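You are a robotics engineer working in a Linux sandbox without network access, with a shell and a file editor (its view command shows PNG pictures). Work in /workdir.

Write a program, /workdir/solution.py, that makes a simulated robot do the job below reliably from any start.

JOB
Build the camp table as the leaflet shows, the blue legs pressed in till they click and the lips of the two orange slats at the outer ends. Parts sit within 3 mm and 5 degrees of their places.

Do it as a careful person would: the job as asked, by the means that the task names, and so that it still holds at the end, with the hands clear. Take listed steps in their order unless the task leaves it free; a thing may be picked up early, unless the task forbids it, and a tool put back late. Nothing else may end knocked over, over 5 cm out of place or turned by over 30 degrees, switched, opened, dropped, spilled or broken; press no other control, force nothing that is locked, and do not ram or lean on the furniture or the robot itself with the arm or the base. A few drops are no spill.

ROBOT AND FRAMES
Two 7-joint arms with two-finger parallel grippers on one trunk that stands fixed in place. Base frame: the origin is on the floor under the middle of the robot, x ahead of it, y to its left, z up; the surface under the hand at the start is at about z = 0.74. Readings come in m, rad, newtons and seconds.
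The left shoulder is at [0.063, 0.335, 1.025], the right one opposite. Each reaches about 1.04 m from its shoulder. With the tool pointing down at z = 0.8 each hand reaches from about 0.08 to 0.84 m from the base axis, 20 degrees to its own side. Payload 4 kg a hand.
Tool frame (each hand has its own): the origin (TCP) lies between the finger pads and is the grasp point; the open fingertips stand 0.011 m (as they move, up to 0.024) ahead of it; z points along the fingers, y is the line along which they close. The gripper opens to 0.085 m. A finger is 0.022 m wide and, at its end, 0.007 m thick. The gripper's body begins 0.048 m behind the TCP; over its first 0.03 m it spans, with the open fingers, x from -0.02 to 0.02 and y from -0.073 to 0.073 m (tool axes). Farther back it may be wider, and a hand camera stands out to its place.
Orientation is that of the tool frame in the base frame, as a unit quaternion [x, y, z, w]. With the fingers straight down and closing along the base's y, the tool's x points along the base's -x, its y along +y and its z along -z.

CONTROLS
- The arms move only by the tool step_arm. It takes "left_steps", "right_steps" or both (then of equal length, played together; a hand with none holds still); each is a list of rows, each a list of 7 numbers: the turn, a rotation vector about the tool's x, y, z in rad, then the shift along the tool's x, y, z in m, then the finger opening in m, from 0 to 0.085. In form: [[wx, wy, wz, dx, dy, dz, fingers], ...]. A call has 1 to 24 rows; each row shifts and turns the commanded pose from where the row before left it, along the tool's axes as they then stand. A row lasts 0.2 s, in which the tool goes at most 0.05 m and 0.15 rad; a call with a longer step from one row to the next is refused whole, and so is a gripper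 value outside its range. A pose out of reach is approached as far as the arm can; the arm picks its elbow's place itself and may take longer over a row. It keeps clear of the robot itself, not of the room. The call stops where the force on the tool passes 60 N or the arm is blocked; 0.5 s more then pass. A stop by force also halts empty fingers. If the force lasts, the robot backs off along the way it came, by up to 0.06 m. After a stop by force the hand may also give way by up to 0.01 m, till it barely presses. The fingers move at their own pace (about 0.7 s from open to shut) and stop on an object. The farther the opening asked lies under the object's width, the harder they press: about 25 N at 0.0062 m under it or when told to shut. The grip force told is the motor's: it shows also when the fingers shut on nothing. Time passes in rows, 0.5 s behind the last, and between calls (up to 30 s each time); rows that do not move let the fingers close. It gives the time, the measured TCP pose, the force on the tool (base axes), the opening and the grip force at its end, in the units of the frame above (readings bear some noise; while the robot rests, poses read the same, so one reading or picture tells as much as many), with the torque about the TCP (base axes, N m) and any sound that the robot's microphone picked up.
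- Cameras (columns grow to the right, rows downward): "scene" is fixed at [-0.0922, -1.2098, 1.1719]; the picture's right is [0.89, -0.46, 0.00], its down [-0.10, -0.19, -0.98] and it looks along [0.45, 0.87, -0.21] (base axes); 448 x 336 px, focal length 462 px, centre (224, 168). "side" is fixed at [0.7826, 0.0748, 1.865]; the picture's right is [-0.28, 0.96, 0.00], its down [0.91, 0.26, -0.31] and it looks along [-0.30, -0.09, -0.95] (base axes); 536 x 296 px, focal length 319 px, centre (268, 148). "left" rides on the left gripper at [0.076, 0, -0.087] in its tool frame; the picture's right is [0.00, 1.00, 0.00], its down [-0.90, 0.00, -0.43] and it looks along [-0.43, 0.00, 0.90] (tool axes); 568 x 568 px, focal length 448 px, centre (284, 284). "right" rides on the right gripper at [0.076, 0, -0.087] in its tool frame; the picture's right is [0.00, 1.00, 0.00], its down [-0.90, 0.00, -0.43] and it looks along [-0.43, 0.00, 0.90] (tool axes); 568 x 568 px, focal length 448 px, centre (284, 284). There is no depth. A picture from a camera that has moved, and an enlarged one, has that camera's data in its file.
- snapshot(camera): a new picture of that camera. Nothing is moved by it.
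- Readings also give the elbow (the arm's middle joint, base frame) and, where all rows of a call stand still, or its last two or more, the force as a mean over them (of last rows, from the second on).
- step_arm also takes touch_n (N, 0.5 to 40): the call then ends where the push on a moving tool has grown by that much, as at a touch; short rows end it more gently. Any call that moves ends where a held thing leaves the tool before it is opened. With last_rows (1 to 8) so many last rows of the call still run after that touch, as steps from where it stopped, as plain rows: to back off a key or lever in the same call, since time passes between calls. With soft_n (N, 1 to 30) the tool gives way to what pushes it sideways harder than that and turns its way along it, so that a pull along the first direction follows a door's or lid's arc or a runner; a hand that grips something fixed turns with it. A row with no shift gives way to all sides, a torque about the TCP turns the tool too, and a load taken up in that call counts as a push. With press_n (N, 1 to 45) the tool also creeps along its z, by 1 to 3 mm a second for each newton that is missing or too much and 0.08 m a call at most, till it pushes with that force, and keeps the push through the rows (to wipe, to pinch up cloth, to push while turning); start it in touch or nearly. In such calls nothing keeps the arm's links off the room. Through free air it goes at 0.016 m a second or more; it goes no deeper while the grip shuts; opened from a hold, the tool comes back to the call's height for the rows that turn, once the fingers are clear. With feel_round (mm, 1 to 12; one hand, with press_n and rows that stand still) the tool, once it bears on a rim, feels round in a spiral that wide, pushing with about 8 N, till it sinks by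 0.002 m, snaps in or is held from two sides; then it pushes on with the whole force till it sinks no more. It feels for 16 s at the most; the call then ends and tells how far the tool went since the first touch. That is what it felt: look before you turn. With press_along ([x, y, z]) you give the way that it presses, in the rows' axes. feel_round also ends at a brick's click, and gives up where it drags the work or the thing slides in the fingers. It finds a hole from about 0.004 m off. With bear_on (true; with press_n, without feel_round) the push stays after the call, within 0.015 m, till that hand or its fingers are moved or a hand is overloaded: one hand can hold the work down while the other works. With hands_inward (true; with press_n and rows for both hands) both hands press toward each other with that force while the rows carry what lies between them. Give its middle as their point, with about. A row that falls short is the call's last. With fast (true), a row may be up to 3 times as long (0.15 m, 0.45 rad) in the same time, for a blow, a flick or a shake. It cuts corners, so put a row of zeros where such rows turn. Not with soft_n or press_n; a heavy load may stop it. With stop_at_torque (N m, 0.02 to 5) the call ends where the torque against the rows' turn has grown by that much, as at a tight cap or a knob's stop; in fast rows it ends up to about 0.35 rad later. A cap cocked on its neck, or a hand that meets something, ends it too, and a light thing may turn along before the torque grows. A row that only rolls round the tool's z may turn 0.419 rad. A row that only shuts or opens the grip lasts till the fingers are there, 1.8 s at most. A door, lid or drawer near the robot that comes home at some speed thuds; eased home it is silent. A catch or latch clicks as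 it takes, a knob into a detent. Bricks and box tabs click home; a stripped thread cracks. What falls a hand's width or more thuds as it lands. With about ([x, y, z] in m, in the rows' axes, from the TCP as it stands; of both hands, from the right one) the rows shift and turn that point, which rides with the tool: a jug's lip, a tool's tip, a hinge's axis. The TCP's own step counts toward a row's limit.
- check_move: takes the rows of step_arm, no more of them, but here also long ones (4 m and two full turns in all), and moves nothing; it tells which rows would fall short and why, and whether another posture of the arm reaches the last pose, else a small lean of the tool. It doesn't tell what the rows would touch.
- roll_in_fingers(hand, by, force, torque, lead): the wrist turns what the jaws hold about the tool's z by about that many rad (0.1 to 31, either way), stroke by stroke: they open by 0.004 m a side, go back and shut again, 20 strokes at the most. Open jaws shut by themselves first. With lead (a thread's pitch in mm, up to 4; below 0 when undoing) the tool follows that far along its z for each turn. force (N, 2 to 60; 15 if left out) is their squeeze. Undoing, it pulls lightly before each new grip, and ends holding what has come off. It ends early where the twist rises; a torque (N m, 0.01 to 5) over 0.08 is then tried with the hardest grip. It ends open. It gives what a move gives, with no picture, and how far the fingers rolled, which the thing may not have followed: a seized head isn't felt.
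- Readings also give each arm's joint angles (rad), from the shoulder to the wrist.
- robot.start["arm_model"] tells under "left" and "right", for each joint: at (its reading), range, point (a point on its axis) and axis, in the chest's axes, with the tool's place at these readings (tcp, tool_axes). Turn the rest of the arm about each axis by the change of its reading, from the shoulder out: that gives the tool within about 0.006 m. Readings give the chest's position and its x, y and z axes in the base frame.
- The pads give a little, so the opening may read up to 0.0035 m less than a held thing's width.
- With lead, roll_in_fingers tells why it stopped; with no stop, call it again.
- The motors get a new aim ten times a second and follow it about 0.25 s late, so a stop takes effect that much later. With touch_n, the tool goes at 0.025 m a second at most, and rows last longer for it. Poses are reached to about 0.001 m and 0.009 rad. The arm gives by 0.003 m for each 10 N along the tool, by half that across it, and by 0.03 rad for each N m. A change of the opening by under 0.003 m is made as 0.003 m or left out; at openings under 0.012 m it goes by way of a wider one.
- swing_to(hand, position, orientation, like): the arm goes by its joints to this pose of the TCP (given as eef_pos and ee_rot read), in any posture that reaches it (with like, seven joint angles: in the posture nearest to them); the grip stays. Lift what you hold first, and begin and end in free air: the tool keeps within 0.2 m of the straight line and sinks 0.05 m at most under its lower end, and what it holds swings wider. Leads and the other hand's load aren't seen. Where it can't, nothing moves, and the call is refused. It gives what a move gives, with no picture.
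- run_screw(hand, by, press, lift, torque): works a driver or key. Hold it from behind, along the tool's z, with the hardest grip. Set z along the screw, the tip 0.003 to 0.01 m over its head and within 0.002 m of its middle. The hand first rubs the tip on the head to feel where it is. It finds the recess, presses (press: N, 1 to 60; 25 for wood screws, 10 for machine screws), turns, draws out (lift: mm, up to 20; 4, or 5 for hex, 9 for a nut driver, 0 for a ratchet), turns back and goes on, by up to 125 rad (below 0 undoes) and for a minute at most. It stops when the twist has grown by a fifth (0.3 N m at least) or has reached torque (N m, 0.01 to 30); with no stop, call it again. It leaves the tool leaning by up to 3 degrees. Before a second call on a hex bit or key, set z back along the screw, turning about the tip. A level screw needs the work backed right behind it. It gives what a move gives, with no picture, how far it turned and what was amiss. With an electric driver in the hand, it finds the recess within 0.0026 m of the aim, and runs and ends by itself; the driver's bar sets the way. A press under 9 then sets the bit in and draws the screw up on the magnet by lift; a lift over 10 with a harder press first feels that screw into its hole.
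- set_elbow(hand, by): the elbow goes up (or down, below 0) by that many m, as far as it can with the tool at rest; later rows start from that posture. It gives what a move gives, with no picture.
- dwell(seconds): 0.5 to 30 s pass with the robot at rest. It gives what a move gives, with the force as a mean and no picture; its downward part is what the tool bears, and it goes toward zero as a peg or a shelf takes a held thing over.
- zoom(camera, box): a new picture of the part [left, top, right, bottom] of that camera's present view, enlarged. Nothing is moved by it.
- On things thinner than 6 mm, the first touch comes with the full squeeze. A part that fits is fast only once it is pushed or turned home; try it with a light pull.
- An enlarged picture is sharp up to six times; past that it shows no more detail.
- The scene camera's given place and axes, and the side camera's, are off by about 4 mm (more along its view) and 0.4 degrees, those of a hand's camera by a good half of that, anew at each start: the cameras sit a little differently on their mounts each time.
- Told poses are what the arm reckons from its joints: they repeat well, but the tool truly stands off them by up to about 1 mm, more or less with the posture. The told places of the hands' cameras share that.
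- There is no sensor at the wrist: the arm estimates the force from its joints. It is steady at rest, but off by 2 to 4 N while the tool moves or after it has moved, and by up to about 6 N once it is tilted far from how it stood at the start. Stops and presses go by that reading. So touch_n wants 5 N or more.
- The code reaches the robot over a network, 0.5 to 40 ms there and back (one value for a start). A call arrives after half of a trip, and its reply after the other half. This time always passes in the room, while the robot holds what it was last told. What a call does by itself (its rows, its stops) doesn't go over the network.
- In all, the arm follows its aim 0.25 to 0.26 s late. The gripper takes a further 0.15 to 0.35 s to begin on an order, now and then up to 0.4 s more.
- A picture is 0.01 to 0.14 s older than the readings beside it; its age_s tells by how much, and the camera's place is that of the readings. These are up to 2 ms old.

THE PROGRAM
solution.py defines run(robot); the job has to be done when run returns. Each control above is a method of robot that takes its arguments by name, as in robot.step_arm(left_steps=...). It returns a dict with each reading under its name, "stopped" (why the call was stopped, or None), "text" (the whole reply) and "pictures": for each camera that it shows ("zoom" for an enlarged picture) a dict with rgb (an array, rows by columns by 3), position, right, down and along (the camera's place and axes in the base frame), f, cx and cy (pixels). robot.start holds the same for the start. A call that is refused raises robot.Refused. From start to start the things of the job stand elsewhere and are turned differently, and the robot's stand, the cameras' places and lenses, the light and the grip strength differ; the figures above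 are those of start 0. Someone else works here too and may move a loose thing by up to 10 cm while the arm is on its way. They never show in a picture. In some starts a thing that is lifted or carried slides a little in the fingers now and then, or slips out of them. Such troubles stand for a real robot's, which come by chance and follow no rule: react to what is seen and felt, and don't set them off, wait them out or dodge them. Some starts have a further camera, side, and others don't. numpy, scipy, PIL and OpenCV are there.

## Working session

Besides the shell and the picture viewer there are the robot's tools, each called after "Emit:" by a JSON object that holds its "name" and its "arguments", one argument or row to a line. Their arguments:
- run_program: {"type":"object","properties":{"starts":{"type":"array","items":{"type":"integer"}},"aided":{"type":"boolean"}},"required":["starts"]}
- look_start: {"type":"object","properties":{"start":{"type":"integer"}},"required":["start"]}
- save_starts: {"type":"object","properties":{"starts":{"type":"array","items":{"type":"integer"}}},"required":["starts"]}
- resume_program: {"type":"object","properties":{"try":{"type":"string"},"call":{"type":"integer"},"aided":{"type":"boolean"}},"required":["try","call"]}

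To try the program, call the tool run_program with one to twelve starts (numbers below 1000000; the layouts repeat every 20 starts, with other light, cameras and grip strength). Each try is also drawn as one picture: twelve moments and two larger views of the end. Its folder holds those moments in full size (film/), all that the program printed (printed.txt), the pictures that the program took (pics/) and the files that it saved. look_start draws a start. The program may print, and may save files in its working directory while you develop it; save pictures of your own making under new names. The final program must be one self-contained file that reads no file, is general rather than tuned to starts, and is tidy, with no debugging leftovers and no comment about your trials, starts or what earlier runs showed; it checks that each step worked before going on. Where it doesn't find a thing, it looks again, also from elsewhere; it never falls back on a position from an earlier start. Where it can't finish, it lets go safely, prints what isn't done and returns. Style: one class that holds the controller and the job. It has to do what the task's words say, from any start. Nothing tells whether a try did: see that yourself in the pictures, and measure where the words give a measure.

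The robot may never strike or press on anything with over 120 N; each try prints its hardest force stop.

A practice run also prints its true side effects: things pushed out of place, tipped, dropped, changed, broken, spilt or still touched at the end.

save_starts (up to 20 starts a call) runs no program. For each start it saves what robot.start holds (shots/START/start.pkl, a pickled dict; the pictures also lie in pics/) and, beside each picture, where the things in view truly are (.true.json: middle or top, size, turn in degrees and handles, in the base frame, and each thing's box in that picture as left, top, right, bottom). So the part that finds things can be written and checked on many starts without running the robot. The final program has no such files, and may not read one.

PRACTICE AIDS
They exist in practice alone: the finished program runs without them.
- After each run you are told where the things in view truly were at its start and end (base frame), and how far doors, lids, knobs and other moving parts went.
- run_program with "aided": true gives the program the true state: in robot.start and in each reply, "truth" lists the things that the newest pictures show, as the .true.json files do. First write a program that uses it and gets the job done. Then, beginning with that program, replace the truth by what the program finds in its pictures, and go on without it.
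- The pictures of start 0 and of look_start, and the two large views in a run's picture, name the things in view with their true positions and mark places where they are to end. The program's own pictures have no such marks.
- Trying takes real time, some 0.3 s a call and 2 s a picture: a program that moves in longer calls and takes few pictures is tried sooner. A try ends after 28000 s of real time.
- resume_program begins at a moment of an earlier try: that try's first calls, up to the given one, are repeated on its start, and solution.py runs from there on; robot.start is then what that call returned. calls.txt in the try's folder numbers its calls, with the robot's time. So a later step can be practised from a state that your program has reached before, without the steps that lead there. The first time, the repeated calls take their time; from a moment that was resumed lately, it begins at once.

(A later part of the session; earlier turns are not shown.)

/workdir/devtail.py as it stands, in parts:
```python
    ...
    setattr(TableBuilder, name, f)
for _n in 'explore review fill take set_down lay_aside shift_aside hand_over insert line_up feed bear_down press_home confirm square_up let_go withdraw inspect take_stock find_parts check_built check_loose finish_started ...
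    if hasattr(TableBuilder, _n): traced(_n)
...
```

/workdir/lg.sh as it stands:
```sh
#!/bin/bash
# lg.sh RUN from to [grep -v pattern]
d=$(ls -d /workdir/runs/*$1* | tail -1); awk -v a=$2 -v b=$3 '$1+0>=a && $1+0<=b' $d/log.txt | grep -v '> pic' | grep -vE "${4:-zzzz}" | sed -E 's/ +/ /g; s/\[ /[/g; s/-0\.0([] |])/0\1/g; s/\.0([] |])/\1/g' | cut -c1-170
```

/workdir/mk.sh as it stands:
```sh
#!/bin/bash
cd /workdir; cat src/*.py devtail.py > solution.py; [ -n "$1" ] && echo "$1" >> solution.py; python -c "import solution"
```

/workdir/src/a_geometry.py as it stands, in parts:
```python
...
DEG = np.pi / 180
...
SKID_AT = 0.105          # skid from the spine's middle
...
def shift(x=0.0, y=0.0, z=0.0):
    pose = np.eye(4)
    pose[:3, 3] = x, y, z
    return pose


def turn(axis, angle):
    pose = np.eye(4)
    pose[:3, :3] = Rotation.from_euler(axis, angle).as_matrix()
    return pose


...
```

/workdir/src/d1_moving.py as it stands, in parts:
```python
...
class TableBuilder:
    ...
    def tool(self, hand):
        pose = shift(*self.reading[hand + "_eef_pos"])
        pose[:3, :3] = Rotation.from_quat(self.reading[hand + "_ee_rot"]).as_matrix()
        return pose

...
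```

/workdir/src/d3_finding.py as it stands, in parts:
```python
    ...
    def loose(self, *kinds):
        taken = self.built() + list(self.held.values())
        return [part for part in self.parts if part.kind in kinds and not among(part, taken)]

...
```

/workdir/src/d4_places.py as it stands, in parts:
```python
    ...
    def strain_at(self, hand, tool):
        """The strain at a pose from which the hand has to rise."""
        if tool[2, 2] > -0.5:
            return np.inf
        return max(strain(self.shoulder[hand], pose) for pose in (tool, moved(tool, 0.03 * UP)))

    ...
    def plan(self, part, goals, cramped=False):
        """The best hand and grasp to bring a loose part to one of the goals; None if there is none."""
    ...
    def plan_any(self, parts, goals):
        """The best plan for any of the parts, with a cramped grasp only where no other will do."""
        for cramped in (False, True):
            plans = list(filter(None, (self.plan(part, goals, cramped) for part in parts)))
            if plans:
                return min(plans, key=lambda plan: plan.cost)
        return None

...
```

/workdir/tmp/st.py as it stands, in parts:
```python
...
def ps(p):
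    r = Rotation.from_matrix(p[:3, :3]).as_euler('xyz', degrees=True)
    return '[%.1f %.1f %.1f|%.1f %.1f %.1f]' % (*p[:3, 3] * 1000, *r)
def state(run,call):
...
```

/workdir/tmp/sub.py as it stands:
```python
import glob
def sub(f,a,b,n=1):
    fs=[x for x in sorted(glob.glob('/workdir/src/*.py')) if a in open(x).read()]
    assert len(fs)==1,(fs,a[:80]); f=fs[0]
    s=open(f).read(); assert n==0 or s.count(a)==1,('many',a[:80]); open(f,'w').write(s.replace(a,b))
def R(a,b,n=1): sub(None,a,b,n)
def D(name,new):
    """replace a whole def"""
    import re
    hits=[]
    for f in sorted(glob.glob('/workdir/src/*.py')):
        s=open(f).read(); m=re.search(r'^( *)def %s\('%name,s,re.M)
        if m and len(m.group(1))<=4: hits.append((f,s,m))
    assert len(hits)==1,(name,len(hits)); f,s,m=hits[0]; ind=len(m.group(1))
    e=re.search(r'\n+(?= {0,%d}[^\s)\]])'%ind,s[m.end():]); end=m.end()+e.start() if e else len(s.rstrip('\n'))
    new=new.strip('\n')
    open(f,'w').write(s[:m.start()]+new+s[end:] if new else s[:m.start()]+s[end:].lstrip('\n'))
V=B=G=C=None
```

```bash
cd /workdir; ./lg.sh 023_start126 105 140 'sfit|weight' | cut -c1-130;  ./lg.sh 019_start86 140 165 'sfit|weight' | cut -c1-130; ./lg.sh 025_start124 140 165 'sfit|weight' | cut -c1-130
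```

```text
 105 fit skid v1 [788.8 -210.4 763.5|-10.4 6.9 -59] d [-0.1 0. 0.5] 0.9 n393 s0.50 
 105 fit skid v2 [788.6 -210 763.6|-10.9 7 -59] d [-0.2 0.4 0.1] 0.5 n929 s0.51 
 105 fit skid v2 [788.5 -209.9 763.7|-10.9 7 -59] d [-0.1 0.1 0.1] 0 n930 s0.51 
 105 fit skid v2 [789.9 -211.5 763.9|83.1 6.2 -59] d [1.2 -1.5 0.3] 4.1 n909 s0.36 
 105 fit skid v2 [790.4 -212.3 763.5|-96.9 6.1 -59] d [1.8 -2.2 -0.1] 4.1 n985 s0.39 
 106 > r 1 [762.7 -157.3 810.2|-167.4 34.2 129.3] F [1.4 1.1 0.9] w 38 q7 1.75 
 107 > r 4 [770.2 -173.5 784.5|-167.3 34.3 129.3] F [1.8 2.7 0.3] w 38 q7 1.74 
 108 > r 1 [770.1 -174.4 784.8|-167.3 34.3 129.3] F [2.3 2. 3.1] w 17.9 q7 1.73 
 108 take = True
 109 > r 3 [770.1 -173.6 813.7|-167.2 34.1 129.5] F [1.5 0.4 -2.8] w 17.9 q7 1.78 
 109 insert right (skid,-1) [0 0 0|0 0 0] 
 109 line_up right (skid,-1) [0 0 0|0 0 0] [0.6 -28. -0. ] 
 110 > r 16 [491.6 -28.7 847.1|179.8 42.1 -178.8] F [0.3 1.5 1. ] w 17.9 q7 0.46 
 111 > r 2 [492.6 -29.1 807.5|179.8 42.1 -178.8] F [1.1 1.6 1.3] w 17.9 q7 0.22 
 113 fit skid v1 [535.6 -27.8 791.9|0.1 -0.2 1] d [-0.6 -0.2 -1.4] 0.3 n215 s0.54 
 113 fit spine+1 v1 [535.8 107.5 767.2|0 0 90.4] d [4.2 2.6 0. ] 0.9 n255 s0.52 
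 113 fit spine v1 [535.9 107.5 767.2|0 0 90.3] d [0.1 -0. -0. ] 0.1 n255 s0.52 
 114 > r 3 [495.3 -25.6 810.3|179.8 41.9 -179.4] F [0.7 0.3 0.7] w 17.9 q7 0.26 
 115 > r 1 [495.2 -25.1 790|179.8 42.1 -179.4] F [1.1 1. 0.5] w 17.9 q7 0.15 
 116 > r 2 [495.1 -25.7 784|179.7 42.1 -179.5] F [1.8 2. 4.9] w 17.9 q7 0.13 
 117 > r 1 [495.2 -25.7 783|179.8 42.1 -179.4] F [1. 2.5 2.3] w 22 q7 0.13 
 118 > r 1 [495.2 -25.6 783|179.8 42.1 -179.4] F [0.9 2.5 2.3] w 17.9 q7 0.12 
 119 > r 1 [495.2 -25.6 783|179.7 42.1 -179.5] F [0.8 2.3 4.4] w 17.9 q7 0.12 
 121 fit skid v1 [534.2 -24.7 751|1.3 12.6 0.5] d [-3.9 0. -16.1] 12.8 n182 s0.63 
 121 fit spine+1 v2 [536.2 107.5 767.2|0 0 90.1] d [0.3 0. -0. ] 0.1 n379 s0.50 
 121 fit spine v2 [536.2 107.5 767.2|0 0 90.1] d [0. -0. -0.] 0 n379 s0.50 
 122 > r 1 [497.6 -26.8 782.9|179.7 42.1 -179.5] F [-0.1 1.7 3.9] w 17.9 q7 0.12 
 124 fit skid v1 [536.7 -26 750.9|1.6 12.6 0.6] d [0.1 0. -0.1] 0.3 n182 s0.63 
 124 fit spine+1 v2 [536.3 107.4 767.2|0 0 90.1] d [0.1 -0. -0. ] 0 n375 s0.51 
 124 fit spine v2 [536.3 107.4 767.2|0 0 90.1] d [0. -0. -0.] 0 n375 s0.51 
 124 feed right [-22.5 999.7 0. ] 0.013 0.017 
 125 > r 5 [497.7 -14.1 783|179.7 42.1 -179.5] F [2.2 -1.2 6.1] w 17.9 q7 0.17 
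 126 > r 5 [497.8 3.6 783|179.8 42.1 -179.6] F [0.7 -1.5 5.7] w 17.9 q7 0.27 
 126 feed = True
 127 > r 1 [497.8 3.6 783|179.8 42.1 -179.4] F [0.8 -1.5 5.5] w 17.9 q7 0.27 
 127 let_go right 
 128 > r 1 [497.7 3.2 781.9|179.8 42.1 -179.4] F [0.6 1.6 1.6] w 28.1 q7 0.26 
 129 > r 2 [470.7 2.8 812.2|179.8 42.1 -179.6] F [1.2 1.4 0.9] w 28.1 q7 0.41 
 129 confirm right skid[536.3 4 750.3|1.5 12.7 0.5] (skid,-1) 
 130 > r 1 [450.6 3.1 834|179.7 42.1 -179.5] F [1.3 1.9 1.4] w 60 q7 0.58 
 133 > r 10 [536.3 3.8 890.1|179.9 -0.1 150.8] F [0. 0. 0.2] w 60 q7 1.83 
 135 fit spine+1 v2 [533.5 131.9 767.2|0 0 90.6] d [-2.8 24.5 0. ] 0.5 n775 s0.48 
 135 fit spine v2 [533.5 131.9 767.2|0 0 90.6] d [-0. 0. 0.] 0 n775 s0.48 
 135 fit skid v2 [532.7 237.6 767.2|0 0 0.8] d [0. 0. 0.] 0 n0 s0.00 BAD
 135 fit skid v2 [536.3 1.4 752.1|0.7 11.9 -1.6] d [0.1 -2.6 1.8] 2.2 n881 s0.31 
 135 SETBACK the skid does not sit in its place
 135 withdraw 
 136 > r 1 [536.4 3.7 890|179.9 0 150.8] F [0.2 0.3 0.3] w 60 q7 1.83 
 137 > r 3 [536.9 3.9 930.4|179.8 -0.1 150.3] F [-0.6 0.3 0.8] w 60 q7 1.83 
 137 review 
 138 > r 24 [425.8 -75.9 1010.4|-179.9 -25.1 -0.6] F [-0.1 0.1 0.5] w 84.7 q7 -1.03 
 140 > r 2 [743 -158.7 814.7|-166.3 33.8 130.4] F [-0.7 -0.3 1.5] w 38 q7 1.65 
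 142 fit skid v1 [787.3 -208.4 761.7|-12.4 6.9 -59.1] d [1. -0.7 -0.3] 1 n438 s0.56 
 142 fit skid v2 [786.3 -207.3 762.3|-10.7 7.1 -59] d [-1. 1.1 0.5] 1.7 n975 s0.53 
 142 fit skid v2 [785.9 -206.7 762.6|-10.6 7.1 -59] d [-0.4 0.6 0.3] 0.1 n971 s0.54 
 142 fit skid v2 [787.4 -208.7 760.3|82.1 8.2 -59.2] d [1.1 -1.4 -2. ] 3.1 n902 s0.39 
 142 fit skid v2 [788.4 -210 761.9|-98 6.1 -59.2] d [2.1 -2.7 -0.4] 2.9 n1012 s0.37 
 143 > r 1 [760.4 -153.9 808.4|-167.4 33.9 129.4] F [-1.8 -0.9 1.4] w 38 q7 1.76 
 144 > r 4 [766.3 -171.5 782.6|-167 33.9 129.7] F [-1.5 -0.3 0.8] w 38 q7 1.71 
 145 > r 1 [766.5 -171.4 782.9|-167 33.9 129.7] F [-1.4 -0.2 1. ] w 17.9 q7 1.72 
 145 take = True
 146 > r 3 [766.5 -171.1 812.9|-167.2 33.8 129.5] F [-0.9 -1.8 -0.5] w 17.9 q7 1.75 
 146 insert right (skid,-1) [0 0 0|0 0 0] 
 146 line_up right (skid,-1) [0 0 0|0 0 0] [1. -28. 0.] 
 147 > r 16 [498 -28.4 848.7|179.8 42.1 -177.8] F [-2.9 -1.9 1. ] w 17.9 q7 0.90 
 148 > r 2 [498.3 -27.6 808.9|179.9 42.2 -177.9] F [-3. -1.4 0.7] w 17.9 q7 0.98 
 150 fit skid v1 [541.9 -25 777.8|-0.5 11.6 2] d [1.4 0.1 -15.8] 11.8 n183 s0.66 
 150 fit spine+1 v1 [534 107 767.8|0 0 91] d [-3.7 -0.3 -0. ] 1 n192 s0.57 
 150 fit spine v1 [534 106.9 767.8|0 0 91] d [0. -0. -0.] 0 n192 s0.57 
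 151 set_elbow [1.37, 0.82, 0.67, 2.13, -0.58, -0.19, 2.78] right [129. -26.3 1308.1]
 151 > r 0 [498.2 -27.7 808.6|179.8 42 -178] F [-3. -3.1 1. ] w 17.9 q7 2.78 
 152 > r 4 [486.1 -27.7 835.8|178.5 53.7 -179.8] F [-3.1 -2.3 1. ] w 17.9 q7 2.59 
 153 > r 2 [486.3 -28.1 795.3|178.5 53.7 -179.8] F [-2.6 -1.8 1.5] w 17.9 q7 2.51 
 154 > r 2 [486 -28.4 789.4|178.5 53.6 -179.8] F [-2. -2.9 1.6] w 17.9 q7 2.50 
 155 > r 1 [486 -28.3 789.4|178.5 53.7 -179.8] F [-2.1 -2.9 2.1] w 22.1 q7 2.50 
 156 > r 1 [486 -28.3 789.3|178.5 53.7 -179.8] F [-2.1 -3. 2.1] w 17.9 q7 2.50 
 157 > r 1 [486 -28.3 789.3|178.5 53.7 -179.8] F [-2.3 -3.2 4.9] w 17.9 q7 2.50 
 159 fit skid v1 [531.8 -25.6 766.4|-0.1 0.4 1] d [-3.4 -0. -1.3] 0.4 n182 s0.73 
 159 fit spine+1 v2 [534 106.9 767.8|0 0 91] d [0. -0. -0.] 0 n366 s0.45 
 159 fit spine v2 [534 106.9 767.8|0 0 91] d [-0. -0. -0.] 0 n368 s0.44 
 160 > r 1 [490.4 -27.7 789.4|178.5 53.7 -179.8] F [-3.7 -2.9 4. ] w 17.9 q7 2.50 
 162 fit skid v1 [535.9 -25 766.3|0.1 0.4 1.1] d [-0.1 0. -0.1] 0.2 n182 s0.77 
 162 fit spine+1 v2 [534.1 106.9 767.8|0 0 90.9] d [0.1 -0.1 -0. ] 0.1 n362 s0.43 
 162 fit spine v2 [534.1 106.9 767.8|0 0 90.9] d [0. -0. -0.] 0 n363 s0.43 
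 163 > r 1 [490.5 -27.9 789.4|178.4 53.7 -179.9] F [-3.8 -1.8 4.8] w 17.9 q7 2.50 
 165 fit skid v1 [536 -25.1 766.3|0.3 0.4 1.2] d [-0. 0. 0.] 0.1 n181 s0.77 
 165 fit spine+1 v2 [534.1 106.9 767.8|0 0 90.9] d [0. 0. -0.] 0 n364 s0.42 
 165 fit spine v2 [534.1 106.9 767.8|0 0 90.9] d [0. -0. -0.] 0 n365 s0.42 
 140 > r 2 [491.4 152.8 841.3|166 -15 2.7] F [2.7 2.9 -0.5] w 42 q7 -1.04 
 142 fit skid v1 [537 139.4 790.7|-107.6 -0.6 -1.1] d [-0.4 0.6 1.3] 1 n475 s0.42 x0.31 
 142 fit skid v2 [537.3 139.6 791.5|-107.7 -1.4 -0.8] d [0.3 0.2 0.7] 0.8 n953 s0.42 x0.23 
 142 fit skid v2 [537.4 139.7 791.9|-107.6 -2.1 -0.6] d [0.1 0.1 0.4] 0.7 n982 s0.42 x0.27 
 142 fit skid v2 [537.1 138.5 794.9|-17.9 -3.2 -1.4] d [-0.2 -1. 3.4] 1.9 n1031 s0.31 x0.23 
 142 fit skid v2 [537.3 137.6 792.1|162.2 -2.8 -1.5] d [-0. -1.9 0.7] 1.6 n995 s0.32 x0.25 
 143 > r 1 [492.5 150 837.2|167.1 -16.2 2.4] F [1. 1.4 0.1] w 42 q7 -1.06 
 144 > r 4 [501.1 143.4 807.9|167 -16 2.4] F [3.1 3.6 0.8] w 42 q7 -1.07 
 145 > r 1 [501.5 143.9 809.8|167.1 -16.2 2.3] F [3.3 3.1 3.2] w 20.6 q7 -1.07 
 145 take = True
 146 > r 3 [501.2 143.5 838.4|167 -16.1 2.3] F [2.9 3.1 0.1] w 20.6 q7 -1.05 
 146 regrasp right [500 -169.7 767.4|0 0 -0.2] 
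 146 hand_over plan(over 1 way[32 0 16.1|180 0 0]38) 
 147 > r 9 [423.3 -12.3 983|-134 -10.9 -10.9] F [0.2 3.6 1.4] w 20.3 q7 0.02 
 149 fit skid v1 [458 10.3 961.9|-45 4.6 6.1] d [-2.1 10.8 -8.9] 7.9 n322 s0.49 x0.32 
 150 > r 2 [422.3 -19.3 988.3|-132.1 -15.1 -17.4] F [1.5 3.2 -0.6] w 20.3 q7 -0.01 
 152 fit skid v1 [460.1 0 970.6|-44.8 -0.5 -0.5] d [0. -0.3 0.3] 0.7 n323 s0.50 x0.35 
 152 take left skid[460.1 0 970.6|-44.8 -0.5 -0.5] way[32 0 16.1|180 0 0]38 
 153 > l 12 [492.5 87.3 1060.2|135.3 -0.4 -0.4] F [0.4 -0.7 0.1] w 38.5 q7 0.27 
 155 fit skid v1 [459.8 -7.5 977.6|-48.5 -3.5 -5.4] d [-0.4 -7.3 6.3] 7 n545 s0.54 x0.59 
 156 > l 2 [493.5 31.6 1016|131.7 -3.6 -5.4] F [0.7 0.6 0. ] w 38.5 q7 0.44 
 158 fit skid v1 [460.3 -5.1 976.9|-40.2 -4 -4.8] d [0. -4.7 5.7] 7.1 n590 s0.50 x0.55 
 158 fit skid v2 [460.6 -5 977.4|-40 -4.2 -4.6] d [0.4 0.1 0.5] 0.4 n1157 s0.52 x0.61 
 159 > l 2 [492.9 23.6 1016.4|140.2 -4.1 -4.1] F [0. -1.6 -0.6] w 38.5 q7 0.24 
 160 > l 4 [492 2.7 991.6|140.2 -4.1 -4.2] F [1.1 -2. 0.4] w 38.5 q7 0.25 
 161 > l 1 [492 2.8 991.6|140.1 -4.1 -4.2] F [1. -1.6 0.3] w 17.8 q7 0.25 
 161 take = True
 161 let_go right 0.02 
 162 > r 1 [422.3 -19 988.6|-132.1 -15.2 -17.3] F [1.3 2.3 3.6] w 39.9 q7 -0.01 
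 163 > r 2 [406.1 -45.1 1014.8|-132.2 -15.4 -17.5] F [1.9 3.1 0.7] w 40.3 q7 -0.02 
 164 > r 2 [374.7 -97.7 1066.2|-132.2 -15.4 -17.5] F [1.5 3.8 2.3] w 40.3 q7 -0.20 
 165 > r 1 [375 -98.1 1070.8|-132.2 -15.3 -17.4] F [2.9 3.1 1.5] w 40.3 q7 -0.21 
```

```bash
cd /workdir; cat > tmp/e2.py <<'E'
exec(open('/workdir/tmp/sub.py').read())
R('''    leans = (0, -15, 15, -30, 30, 42) + (-42,) * cramped     # the last leaves the camera a poor view
''','''    leans = (0, -15, 15, -30, 30, 42) + (-42,) * cramped
''')
R('''            cost = self.strain_at(hand, tool)
            if cost < np.inf:
                cost += min(9''','''            camera_too_low = part.kind != "leg" and tool[2, 0] < -np.sin(37 * DEG)
            cost = np.inf if camera_too_low else self.strain_at(hand, tool)
            if cost < np.inf:
                cost += min(9''')
E
python tmp/e2.py; ./mk.sh; cat dry.py | head -70
```

```text
"""dry.py layouts: kinematic dry run without vision, to check the planning"""
import sys,pickle
sys.path.insert(0,'/workdir')
from vt import *
exec(open('/workdir/devtail.py').read())
LEAF=pickle.load(open('/workdir/tmp/leaf.pkl','rb'))
class Dry:
    class Refused(Exception): pass
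    def __init__(s,L):
        s.start=pickle.load(open('/workdir/shots/%d/start.pkl'%L,'rb')); s.r={k:v for k,v in s.start.items() if k!='pictures'}; s.width=dict.fromkeys(HANDS,0.); s.P={}; s.bad=[]
        for h in HANDS: s.put(h,pointing_down((.4,.3 if h=='left' else -.3,1.1),0))
    def put(s,h,p):
        s.P[h]=p; s.r[h+'_eef_pos']=p[:3,3].tolist(); s.r[h+'_ee_rot']=Rotation.from_matrix(p[:3,:3]).as_quat().tolist()
    def swing_to(s,hand,position,orientation,like):
        p=shift(*position); p[:3,:3]=Rotation.from_quat(orientation).as_matrix(); s.put(hand,p); return dict(s.r,stopped=None)
    def dwell(s,seconds): s.r['clock']+=seconds; return dict(s.r,stopped=None,text='')
    def step_arm(s,**k):
        b=DEV.b
        for h in HANDS:
            rows=k.get(h+'_steps',[]); assert len(rows)<=24
            for r in rows:
                assert np.linalg.norm(r[:3])<=.15 and np.linalg.norm(r[3:6])<=.05,r
                p=s.P[h]@nudge([*r[3:6],*r[:3]]); s.put(h,p); s.r[h+'_opening']=max(r[6],s.width[h] if r[6]==0 else 0)
                if strain(b.shoulder[h],p)==np.inf: s.bad.append(DEV.n+1); log('INF',h,ps(p),'span %.3f'%np.linalg.norm(wrist(p)-b.shoulder[h]))
                c=clearance(apply(p,hand_shape(round(s.r[h+'_opening']*1000)).skin),[t for t in b.obstacles(h) if t is not s.target])
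                if c<-0.0005: s.bad.append(-DEV.n-1); log('HIT',h,ps(p),c)
            s.r['clock']+=.2*len(rows)+.5*bool(rows)
        return dict(s.r,stopped=None,heard='snap',text='')
def rig(L):
    R=Dry(L); R.target=None; T=TableBuilder
    def explore(b):
        b.table=.74; b.parts=true_parts('start%d'%L); m,b.fixtures=LEAF[L]; b.fixtures=[body(LEAFLET,b.fixtures)]
        b.mat=body(make_shape([block(166,440,(-15,0))],spacing=1),m); rel=b.relief([])
        for p in b.parts:
            if p.kind=='orange' and p.pose[1,1]>0: p.pose=p.pose@HALF_TURN
            if p.kind in('skid','rail') and p.tilt>0: p.pose=b.resting(p.kind,level(p.pose),turn('x',np.pi/2*(p.tilt>45)),rel)
            if p.kind in('leg','bamboo','orange'): b.fixtures.append(body(CUP if p.kind=='leg' else RACK,shift(*p.pose[:2,3],.755)@turn('z',heading(m))))
        b.choose_site()
    def look(b,h,resting=False):
        R.dwell(.5)
        p=b.held[h]
        if p: p.pose=b.tool(h)@p.grip
        return SimpleNamespace(tool=b.tool(h))
    T.explore=explore; T.look=look; T.review=lambda b,**k:None; T.mend_posture=lambda *a:None; T.snapshot=lambda *a:None; T.calibrate=lambda *a:None; T.view_from=lambda *a:None; T.turn_right_side_up=lambda *a:None
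    T.measure=lambda b,things,*a,**k: SimpleNamespace(poses=[t.pose for t in things],good=True,evidence=1,count=500,share=.6)
    if not hasattr(T,'_take'): T._take=T.take; T._letgo=T.let_go
    def take(b,h,p,w): R.width[h]=w.width; R.target=p; return T._take(b,h,p,w)
    def let_go(b,h,*a): R.width[h]=0; return T._letgo(b,h,*a)
    T.bear_down=lambda *a,**k:True; T.take=take; T.let_go=let_go; T.PATIENCE=0; T.take_stock=lambda *a:None
    return R
def dry(L):
    R=rig(L)
    DEV.n=0; DEV.depth=0; DEV.t0=t=time.time(); print(L,end=' '); run(R,'/workdir/tmp/dry%d.txt'%L); print('   calls',DEV.n,'clock %.0f'%R.r['clock'],'t %.0f'%(time.time()-t),'bad',sorted(set(R.bad)))
if __name__=='__main__':
  for L in sys.argv[1:] or range(20): dry(int(L))
```

```bash
cd /workdir; (OMP_NUM_THREADS=1 python -u dry.py 0 1 2 3 4 5 6 7 8 9 > tmp/d1.txt 2>&1 &  OMP_NUM_THREADS=1 python -u dry.py 10 11 12 13 14 15 16 17 18 19 > tmp/d2.txt 2>&1; wait); cat tmp/d1.txt tmp/d2.txt | cut -c1-200; grep -hE 'take (left|right)' tmp/dry*.txt | grep -E 'way\[[^|]*\|[^ ]+ -?(30|42)' | cut -c1-140; grep -c regrasp tmp/dry*.txt | tr '\n' ' '
```

```text
0 the table is built
   calls 336 clock 473 t 12 bad [-136]
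1 the table is built
   calls 333 clock 468 t 10 bad [-134]
2 the table is built
   calls 343 clock 488 t 10 bad [-148, 1, 6]
3 the table is built
   calls 354 clock 508 t 19 bad [-136, 1]
4 the table is built
   calls 336 clock 480 t 10 bad [-138, 1, 2, 4, 6]
5 the table is built
   calls 331 clock 462 t 9 bad [-136, 1]
6 the table is built
   calls 335 clock 482 t 10 bad [-140, 1]
7 the table is built
   calls 332 clock 463 t 10 bad [-136]
8 the table is built
   calls 337 clock 472 t 12 bad [-136]
9 the table is built
   calls 334 clock 477 t 9 bad [-137, 1, 6]
10 the table is built
   calls 334 clock 476 t 12 bad [-137, 1, 2, 4, 6]
11 the table is built
   calls 337 clock 482 t 10 bad [-138, 1]
12 the table is built
   calls 333 clock 474 t 10 bad [-136, 1, 2, 4, 6]
13 the table is built
   calls 332 clock 470 t 10 bad [-137, 1]
14 the table is built
   calls 333 clock 463 t 10 bad [-136]
15 the table is built
   calls 332 clock 465 t 10 bad [-137, 1, 2, 6]
16 the table is built
   calls 334 clock 474 t 10 bad [-137, 1, 2, 6]
17 the table is built
   calls 333 clock 470 t 10 bad [-137, 1, 6]
18 the table is built
   calls 337 clock 480 t 10 bad [-138, 1, 2, 4, 6]
19 the table is built
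   calls 336 clock 479 t 10 bad [-139, 1, 127, 144, 164, 332]
 165   take left rail[749.0 6.0 764.0|0.0 0.0 -90.0] way[-29.2 0.0 18.0|180.0 30.0 180.0]38 
 167   take right rail[738.0 -29.0 764.0|0.0 0.0 -92.0] way[29.2 0.0 18.0|180.0 30.0 0.0]38 
 169   take left rail[763.0 55.0 764.0|0.0 0.0 -90.0] way[-8.2 0.0 18.0|180.0 30.0 180.0]38 
  21   take right skid[830.0 -196.0 760.5|-0.0 6.0 -30.0] way[-40.2 0.0 16.5|180.0 -30.0 0.0]38 
  22   take left skid[821.0 424.0 760.8|0.0 -6.0 158.0] way[40.2 0.0 16.5|180.0 30.0 0.0]38 
 169   take left rail[743.0 103.0 764.0|0.0 0.0 -89.0] way[-8.2 0.0 18.0|180.0 30.0 180.0]38 
tmp/dry0.txt:0 tmp/dry1.txt:0 tmp/dry10.txt:0 tmp/dry11.txt:0 tmp/dry12.txt:0 tmp/dry13.txt:0 tmp/dry14.txt:0 tmp/dry15.txt:0 tmp/dry16.txt:0 tmp/dry17.txt:0 tmp/dry18.txt:0 tmp/dry19.txt:0 tmp/dry2.txt:1 tmp/dry3.txt:1 tmp/dry4.txt:0 tmp/dry5.txt:0 tmp/dry6.txt:0 tmp/dry7.txt:0 tmp/dry8.txt:0 tmp/dry9.txt:0 
```

```bash
cd /workdir/tmp; cat > pl.py <<'E'
from st import *
for run,call,kind in (('023_start126',40,'skid'),('019_start86',40,'skid'),('016_start66',40,'skid'),('025_start121',40,'rail'),('019_start81',40,'rail')):
    try: b=state(run,call)
    except Exception as e: print(run,e); continue
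    for part in b.loose(kind):
        sp=b.site; goal=sp@shift(-SKID_AT)@turn('z',-np.pi/2) if kind=='skid' else sp@shift(0,-0.07,0.081)
        for cr in (False,True):
            p=b.plan(part,[goal],cr)
            print(run,ps(part.pose),cr,p and (p.hand,round(p.cost,1),round(np.degrees(np.arcsin(p.way.tool[2,0])))))
E
python pl.py
```

```text
023_start126 [786.3 -209.3 761.0|-8.1 7.2 -59.0] False ('left', np.float64(10.3), 42)
023_start126 [786.3 -209.3 761.0|-8.1 7.2 -59.0] True ('right', np.float64(5.1), -15)
023_start126 [820.9 422.7 758.6|-7.5 5.9 -22.4] False ('left', np.float64(4.2), -15)
023_start126 [820.9 422.7 758.6|-7.5 5.9 -22.4] True ('left', np.float64(4.2), -15)
019_start86 [785.0 -208.0 762.0|-8.3 6.5 -59.0] False ('left', np.float64(8.9), 42)
019_start86 [785.0 -208.0 762.0|-8.3 6.5 -59.0] True ('right', np.float64(5.2), -15)
019_start86 [819.9 423.5 758.6|-3.3 6.4 -22.4] False ('left', np.float64(3.4), 15)
019_start86 [819.9 423.5 758.6|-3.3 6.4 -22.4] True ('left', np.float64(3.4), 15)
016_start66 list index out of range
025_start121 [699.0 5.8 763.9|0.4 -0.1 -90.4] False ('left', np.float64(1.3), 15)
025_start121 [699.0 5.8 763.9|0.4 -0.1 -90.4] True ('left', np.float64(1.3), 15)
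025_start121 [749.0 5.5 763.6|0.4 -0.1 -90.4] False ('left', np.float64(2.9), -30)
025_start121 [749.0 5.5 763.6|0.4 -0.1 -90.4] True ('left', np.float64(2.9), -30)
019_start81 [698.9 6.2 762.8|0.7 0.3 -90.4] False ('left', np.float64(1.3), 15)
019_start81 [698.9 6.2 762.8|0.7 0.3 -90.4] True ('left', np.float64(1.3), 15)
019_start81 [748.9 5.8 762.1|0.3 0.4 -90.3] False ('left', np.float64(2.9), -30)
019_start81 [748.9 5.8 762.1|0.3 0.4 -90.3] True ('left', np.float64(2.9), -30)
```

```bash
cd /workdir; cat > tmp/e3.py <<'E'
exec(open('/workdir/tmp/sub.py').read())
D('plan_any','''    def plan_any(self, parts, goals):
        """The best plan for any of the parts, with a cramped grasp only where no other does well."""
        plans = []
        for cramped in (False, True):
            if all(plan.cost > 7 for plan in plans):
                plans += filter(None, (self.plan(part, goals, cramped) for part in parts))
        return min(plans, key=lambda plan: plan.cost, default=None)
''')
E
python tmp/e3.py; sed -i 's/regrasp shove follow_up/regrasp shove follow_up plan_any find_frame/' devtail.py; ./mk.sh; (OMP_NUM_THREADS=1 python -u dry.py 0 1 2 3 4 5 6 7 8 9 > tmp/d1.txt 2>&1 &  OMP_NUM_THREADS=1 python -u dry.py 10 11 12 13 14 15 16 17 18 19 > tmp/d2.txt 2>&1; wait); cat tmp/d1.txt tmp/d2.txt | grep -c built; for i in $(seq 0 19); do echo $i $(grep -h 'plan_any =' tmp/dry$i.txt | sed -E 's/.*plan\(\w+ ([0-9.]+).*/\1/' | tr '\n' ' '); done
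```

```text
20
0 0.2 1.1 2.0 0.1 0.0 0.0 0.7 0.3 0.4 0.4 3.6 3.6 3.6 3.6 4.0 3.8
1 0.2 1.0 2.6 0.9 0.1 0.0 0.0 1.3 2.9 0.3 3.2 3.2 3.2 3.3 5.8 3.5
2 0.3 2.4 0.1 0.0 0.0 0.3 0.3 0.4 0.4 3.2 3.2 3.3 3.3 4.0 3.5
3 0.2 2.5 2.3 1.7 0.7 0.0 0.1 0.5 7.2 0.4 3.2 3.2 3.3 3.3 6.7 3.5
4 0.2 1.0 1.9 0.1 0.1 0.1 0.1 0.4 1.1 0.3 3.3 3.2 3.2 3.3 4.0 3.5
5 0.2 1.2 1.2 1.0 0.0 0.0 0.1 0.4 0.5 0.4 3.2 3.2 3.3 3.3 6.3 3.6
6 0.2 2.5 3.5 1.9 0.4 0.0 0.0 0.4 1.9 0.4 3.2 3.2 3.3 3.3 6.5 3.5
7 0.2 1.0 1.2 0.0 0.0 0.3 0.8 0.3 0.4 0.4 3.6 3.6 3.4 3.5 4.0 3.9
8 0.3 1.0 1.2 0.1 0.1 0.4 0.8 6.7 0.3 0.5 3.5 3.6 3.6 3.6 4.0 3.8
9 0.3 2.5 2.5 0.0 0.1 0.8 0.9 0.3 0.3 0.5 3.6 3.6 3.4 3.6 4.0 3.8
10 0.3 3.1 3.2 0.9 0.1 0.1 0.0 1.1 2.1 0.9 3.2 3.2 3.2 3.3 5.6 3.5
11 0.2 2.4 2.4 1.7 0.0 0.0 0.0 1.3 3.1 0.4 3.2 3.2 3.3 3.3 6.3 3.5
12 0.3 1.1 1.2 0.1 0.1 0.1 0.1 0.3 0.4 0.3 3.3 3.2 3.2 3.3 4.0 3.5
13 0.3 1.8 2.0 1.0 0.0 0.0 0.1 0.4 0.9 0.4 3.2 3.2 3.3 3.3 6.4 3.5
14 0.2 1.0 1.0 0.0 0.0 0.7 0.8 0.3 0.3 0.5 3.6 3.6 3.5 3.6 4.0 3.9
15 0.3 1.0 1.2 0.1 0.0 0.0 0.2 0.3 0.4 0.4 3.2 3.2 3.3 3.3 4.0 3.5
16 0.3 1.1 1.2 1.3 0.0 0.0 0.1 0.4 1.1 0.4 3.2 3.2 3.3 3.3 6.4 3.5
17 0.3 1.0 1.2 0.1 0.0 0.0 0.1 0.3 0.6 0.4 3.2 3.2 3.3 3.3 5.3 3.5
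18 0.3 1.2 2.5 0.9 0.1 0.1 0.1 0.3 1.1 2.3 3.2 3.2 3.2 3.9 6.8 3.4
19 0.3 1.2 1.3 0.0 0.1 0.7 0.8 0.3 0.4 0.5 3.6 3.6 3.4 3.6 4.4 3.8
```

```bash
cd /workdir; sed -i 's/plan.cost > 7 for plan/plan.cost > 8 for plan/' src/d4_places.py; ./mk.sh
```

```text
(no output)
```

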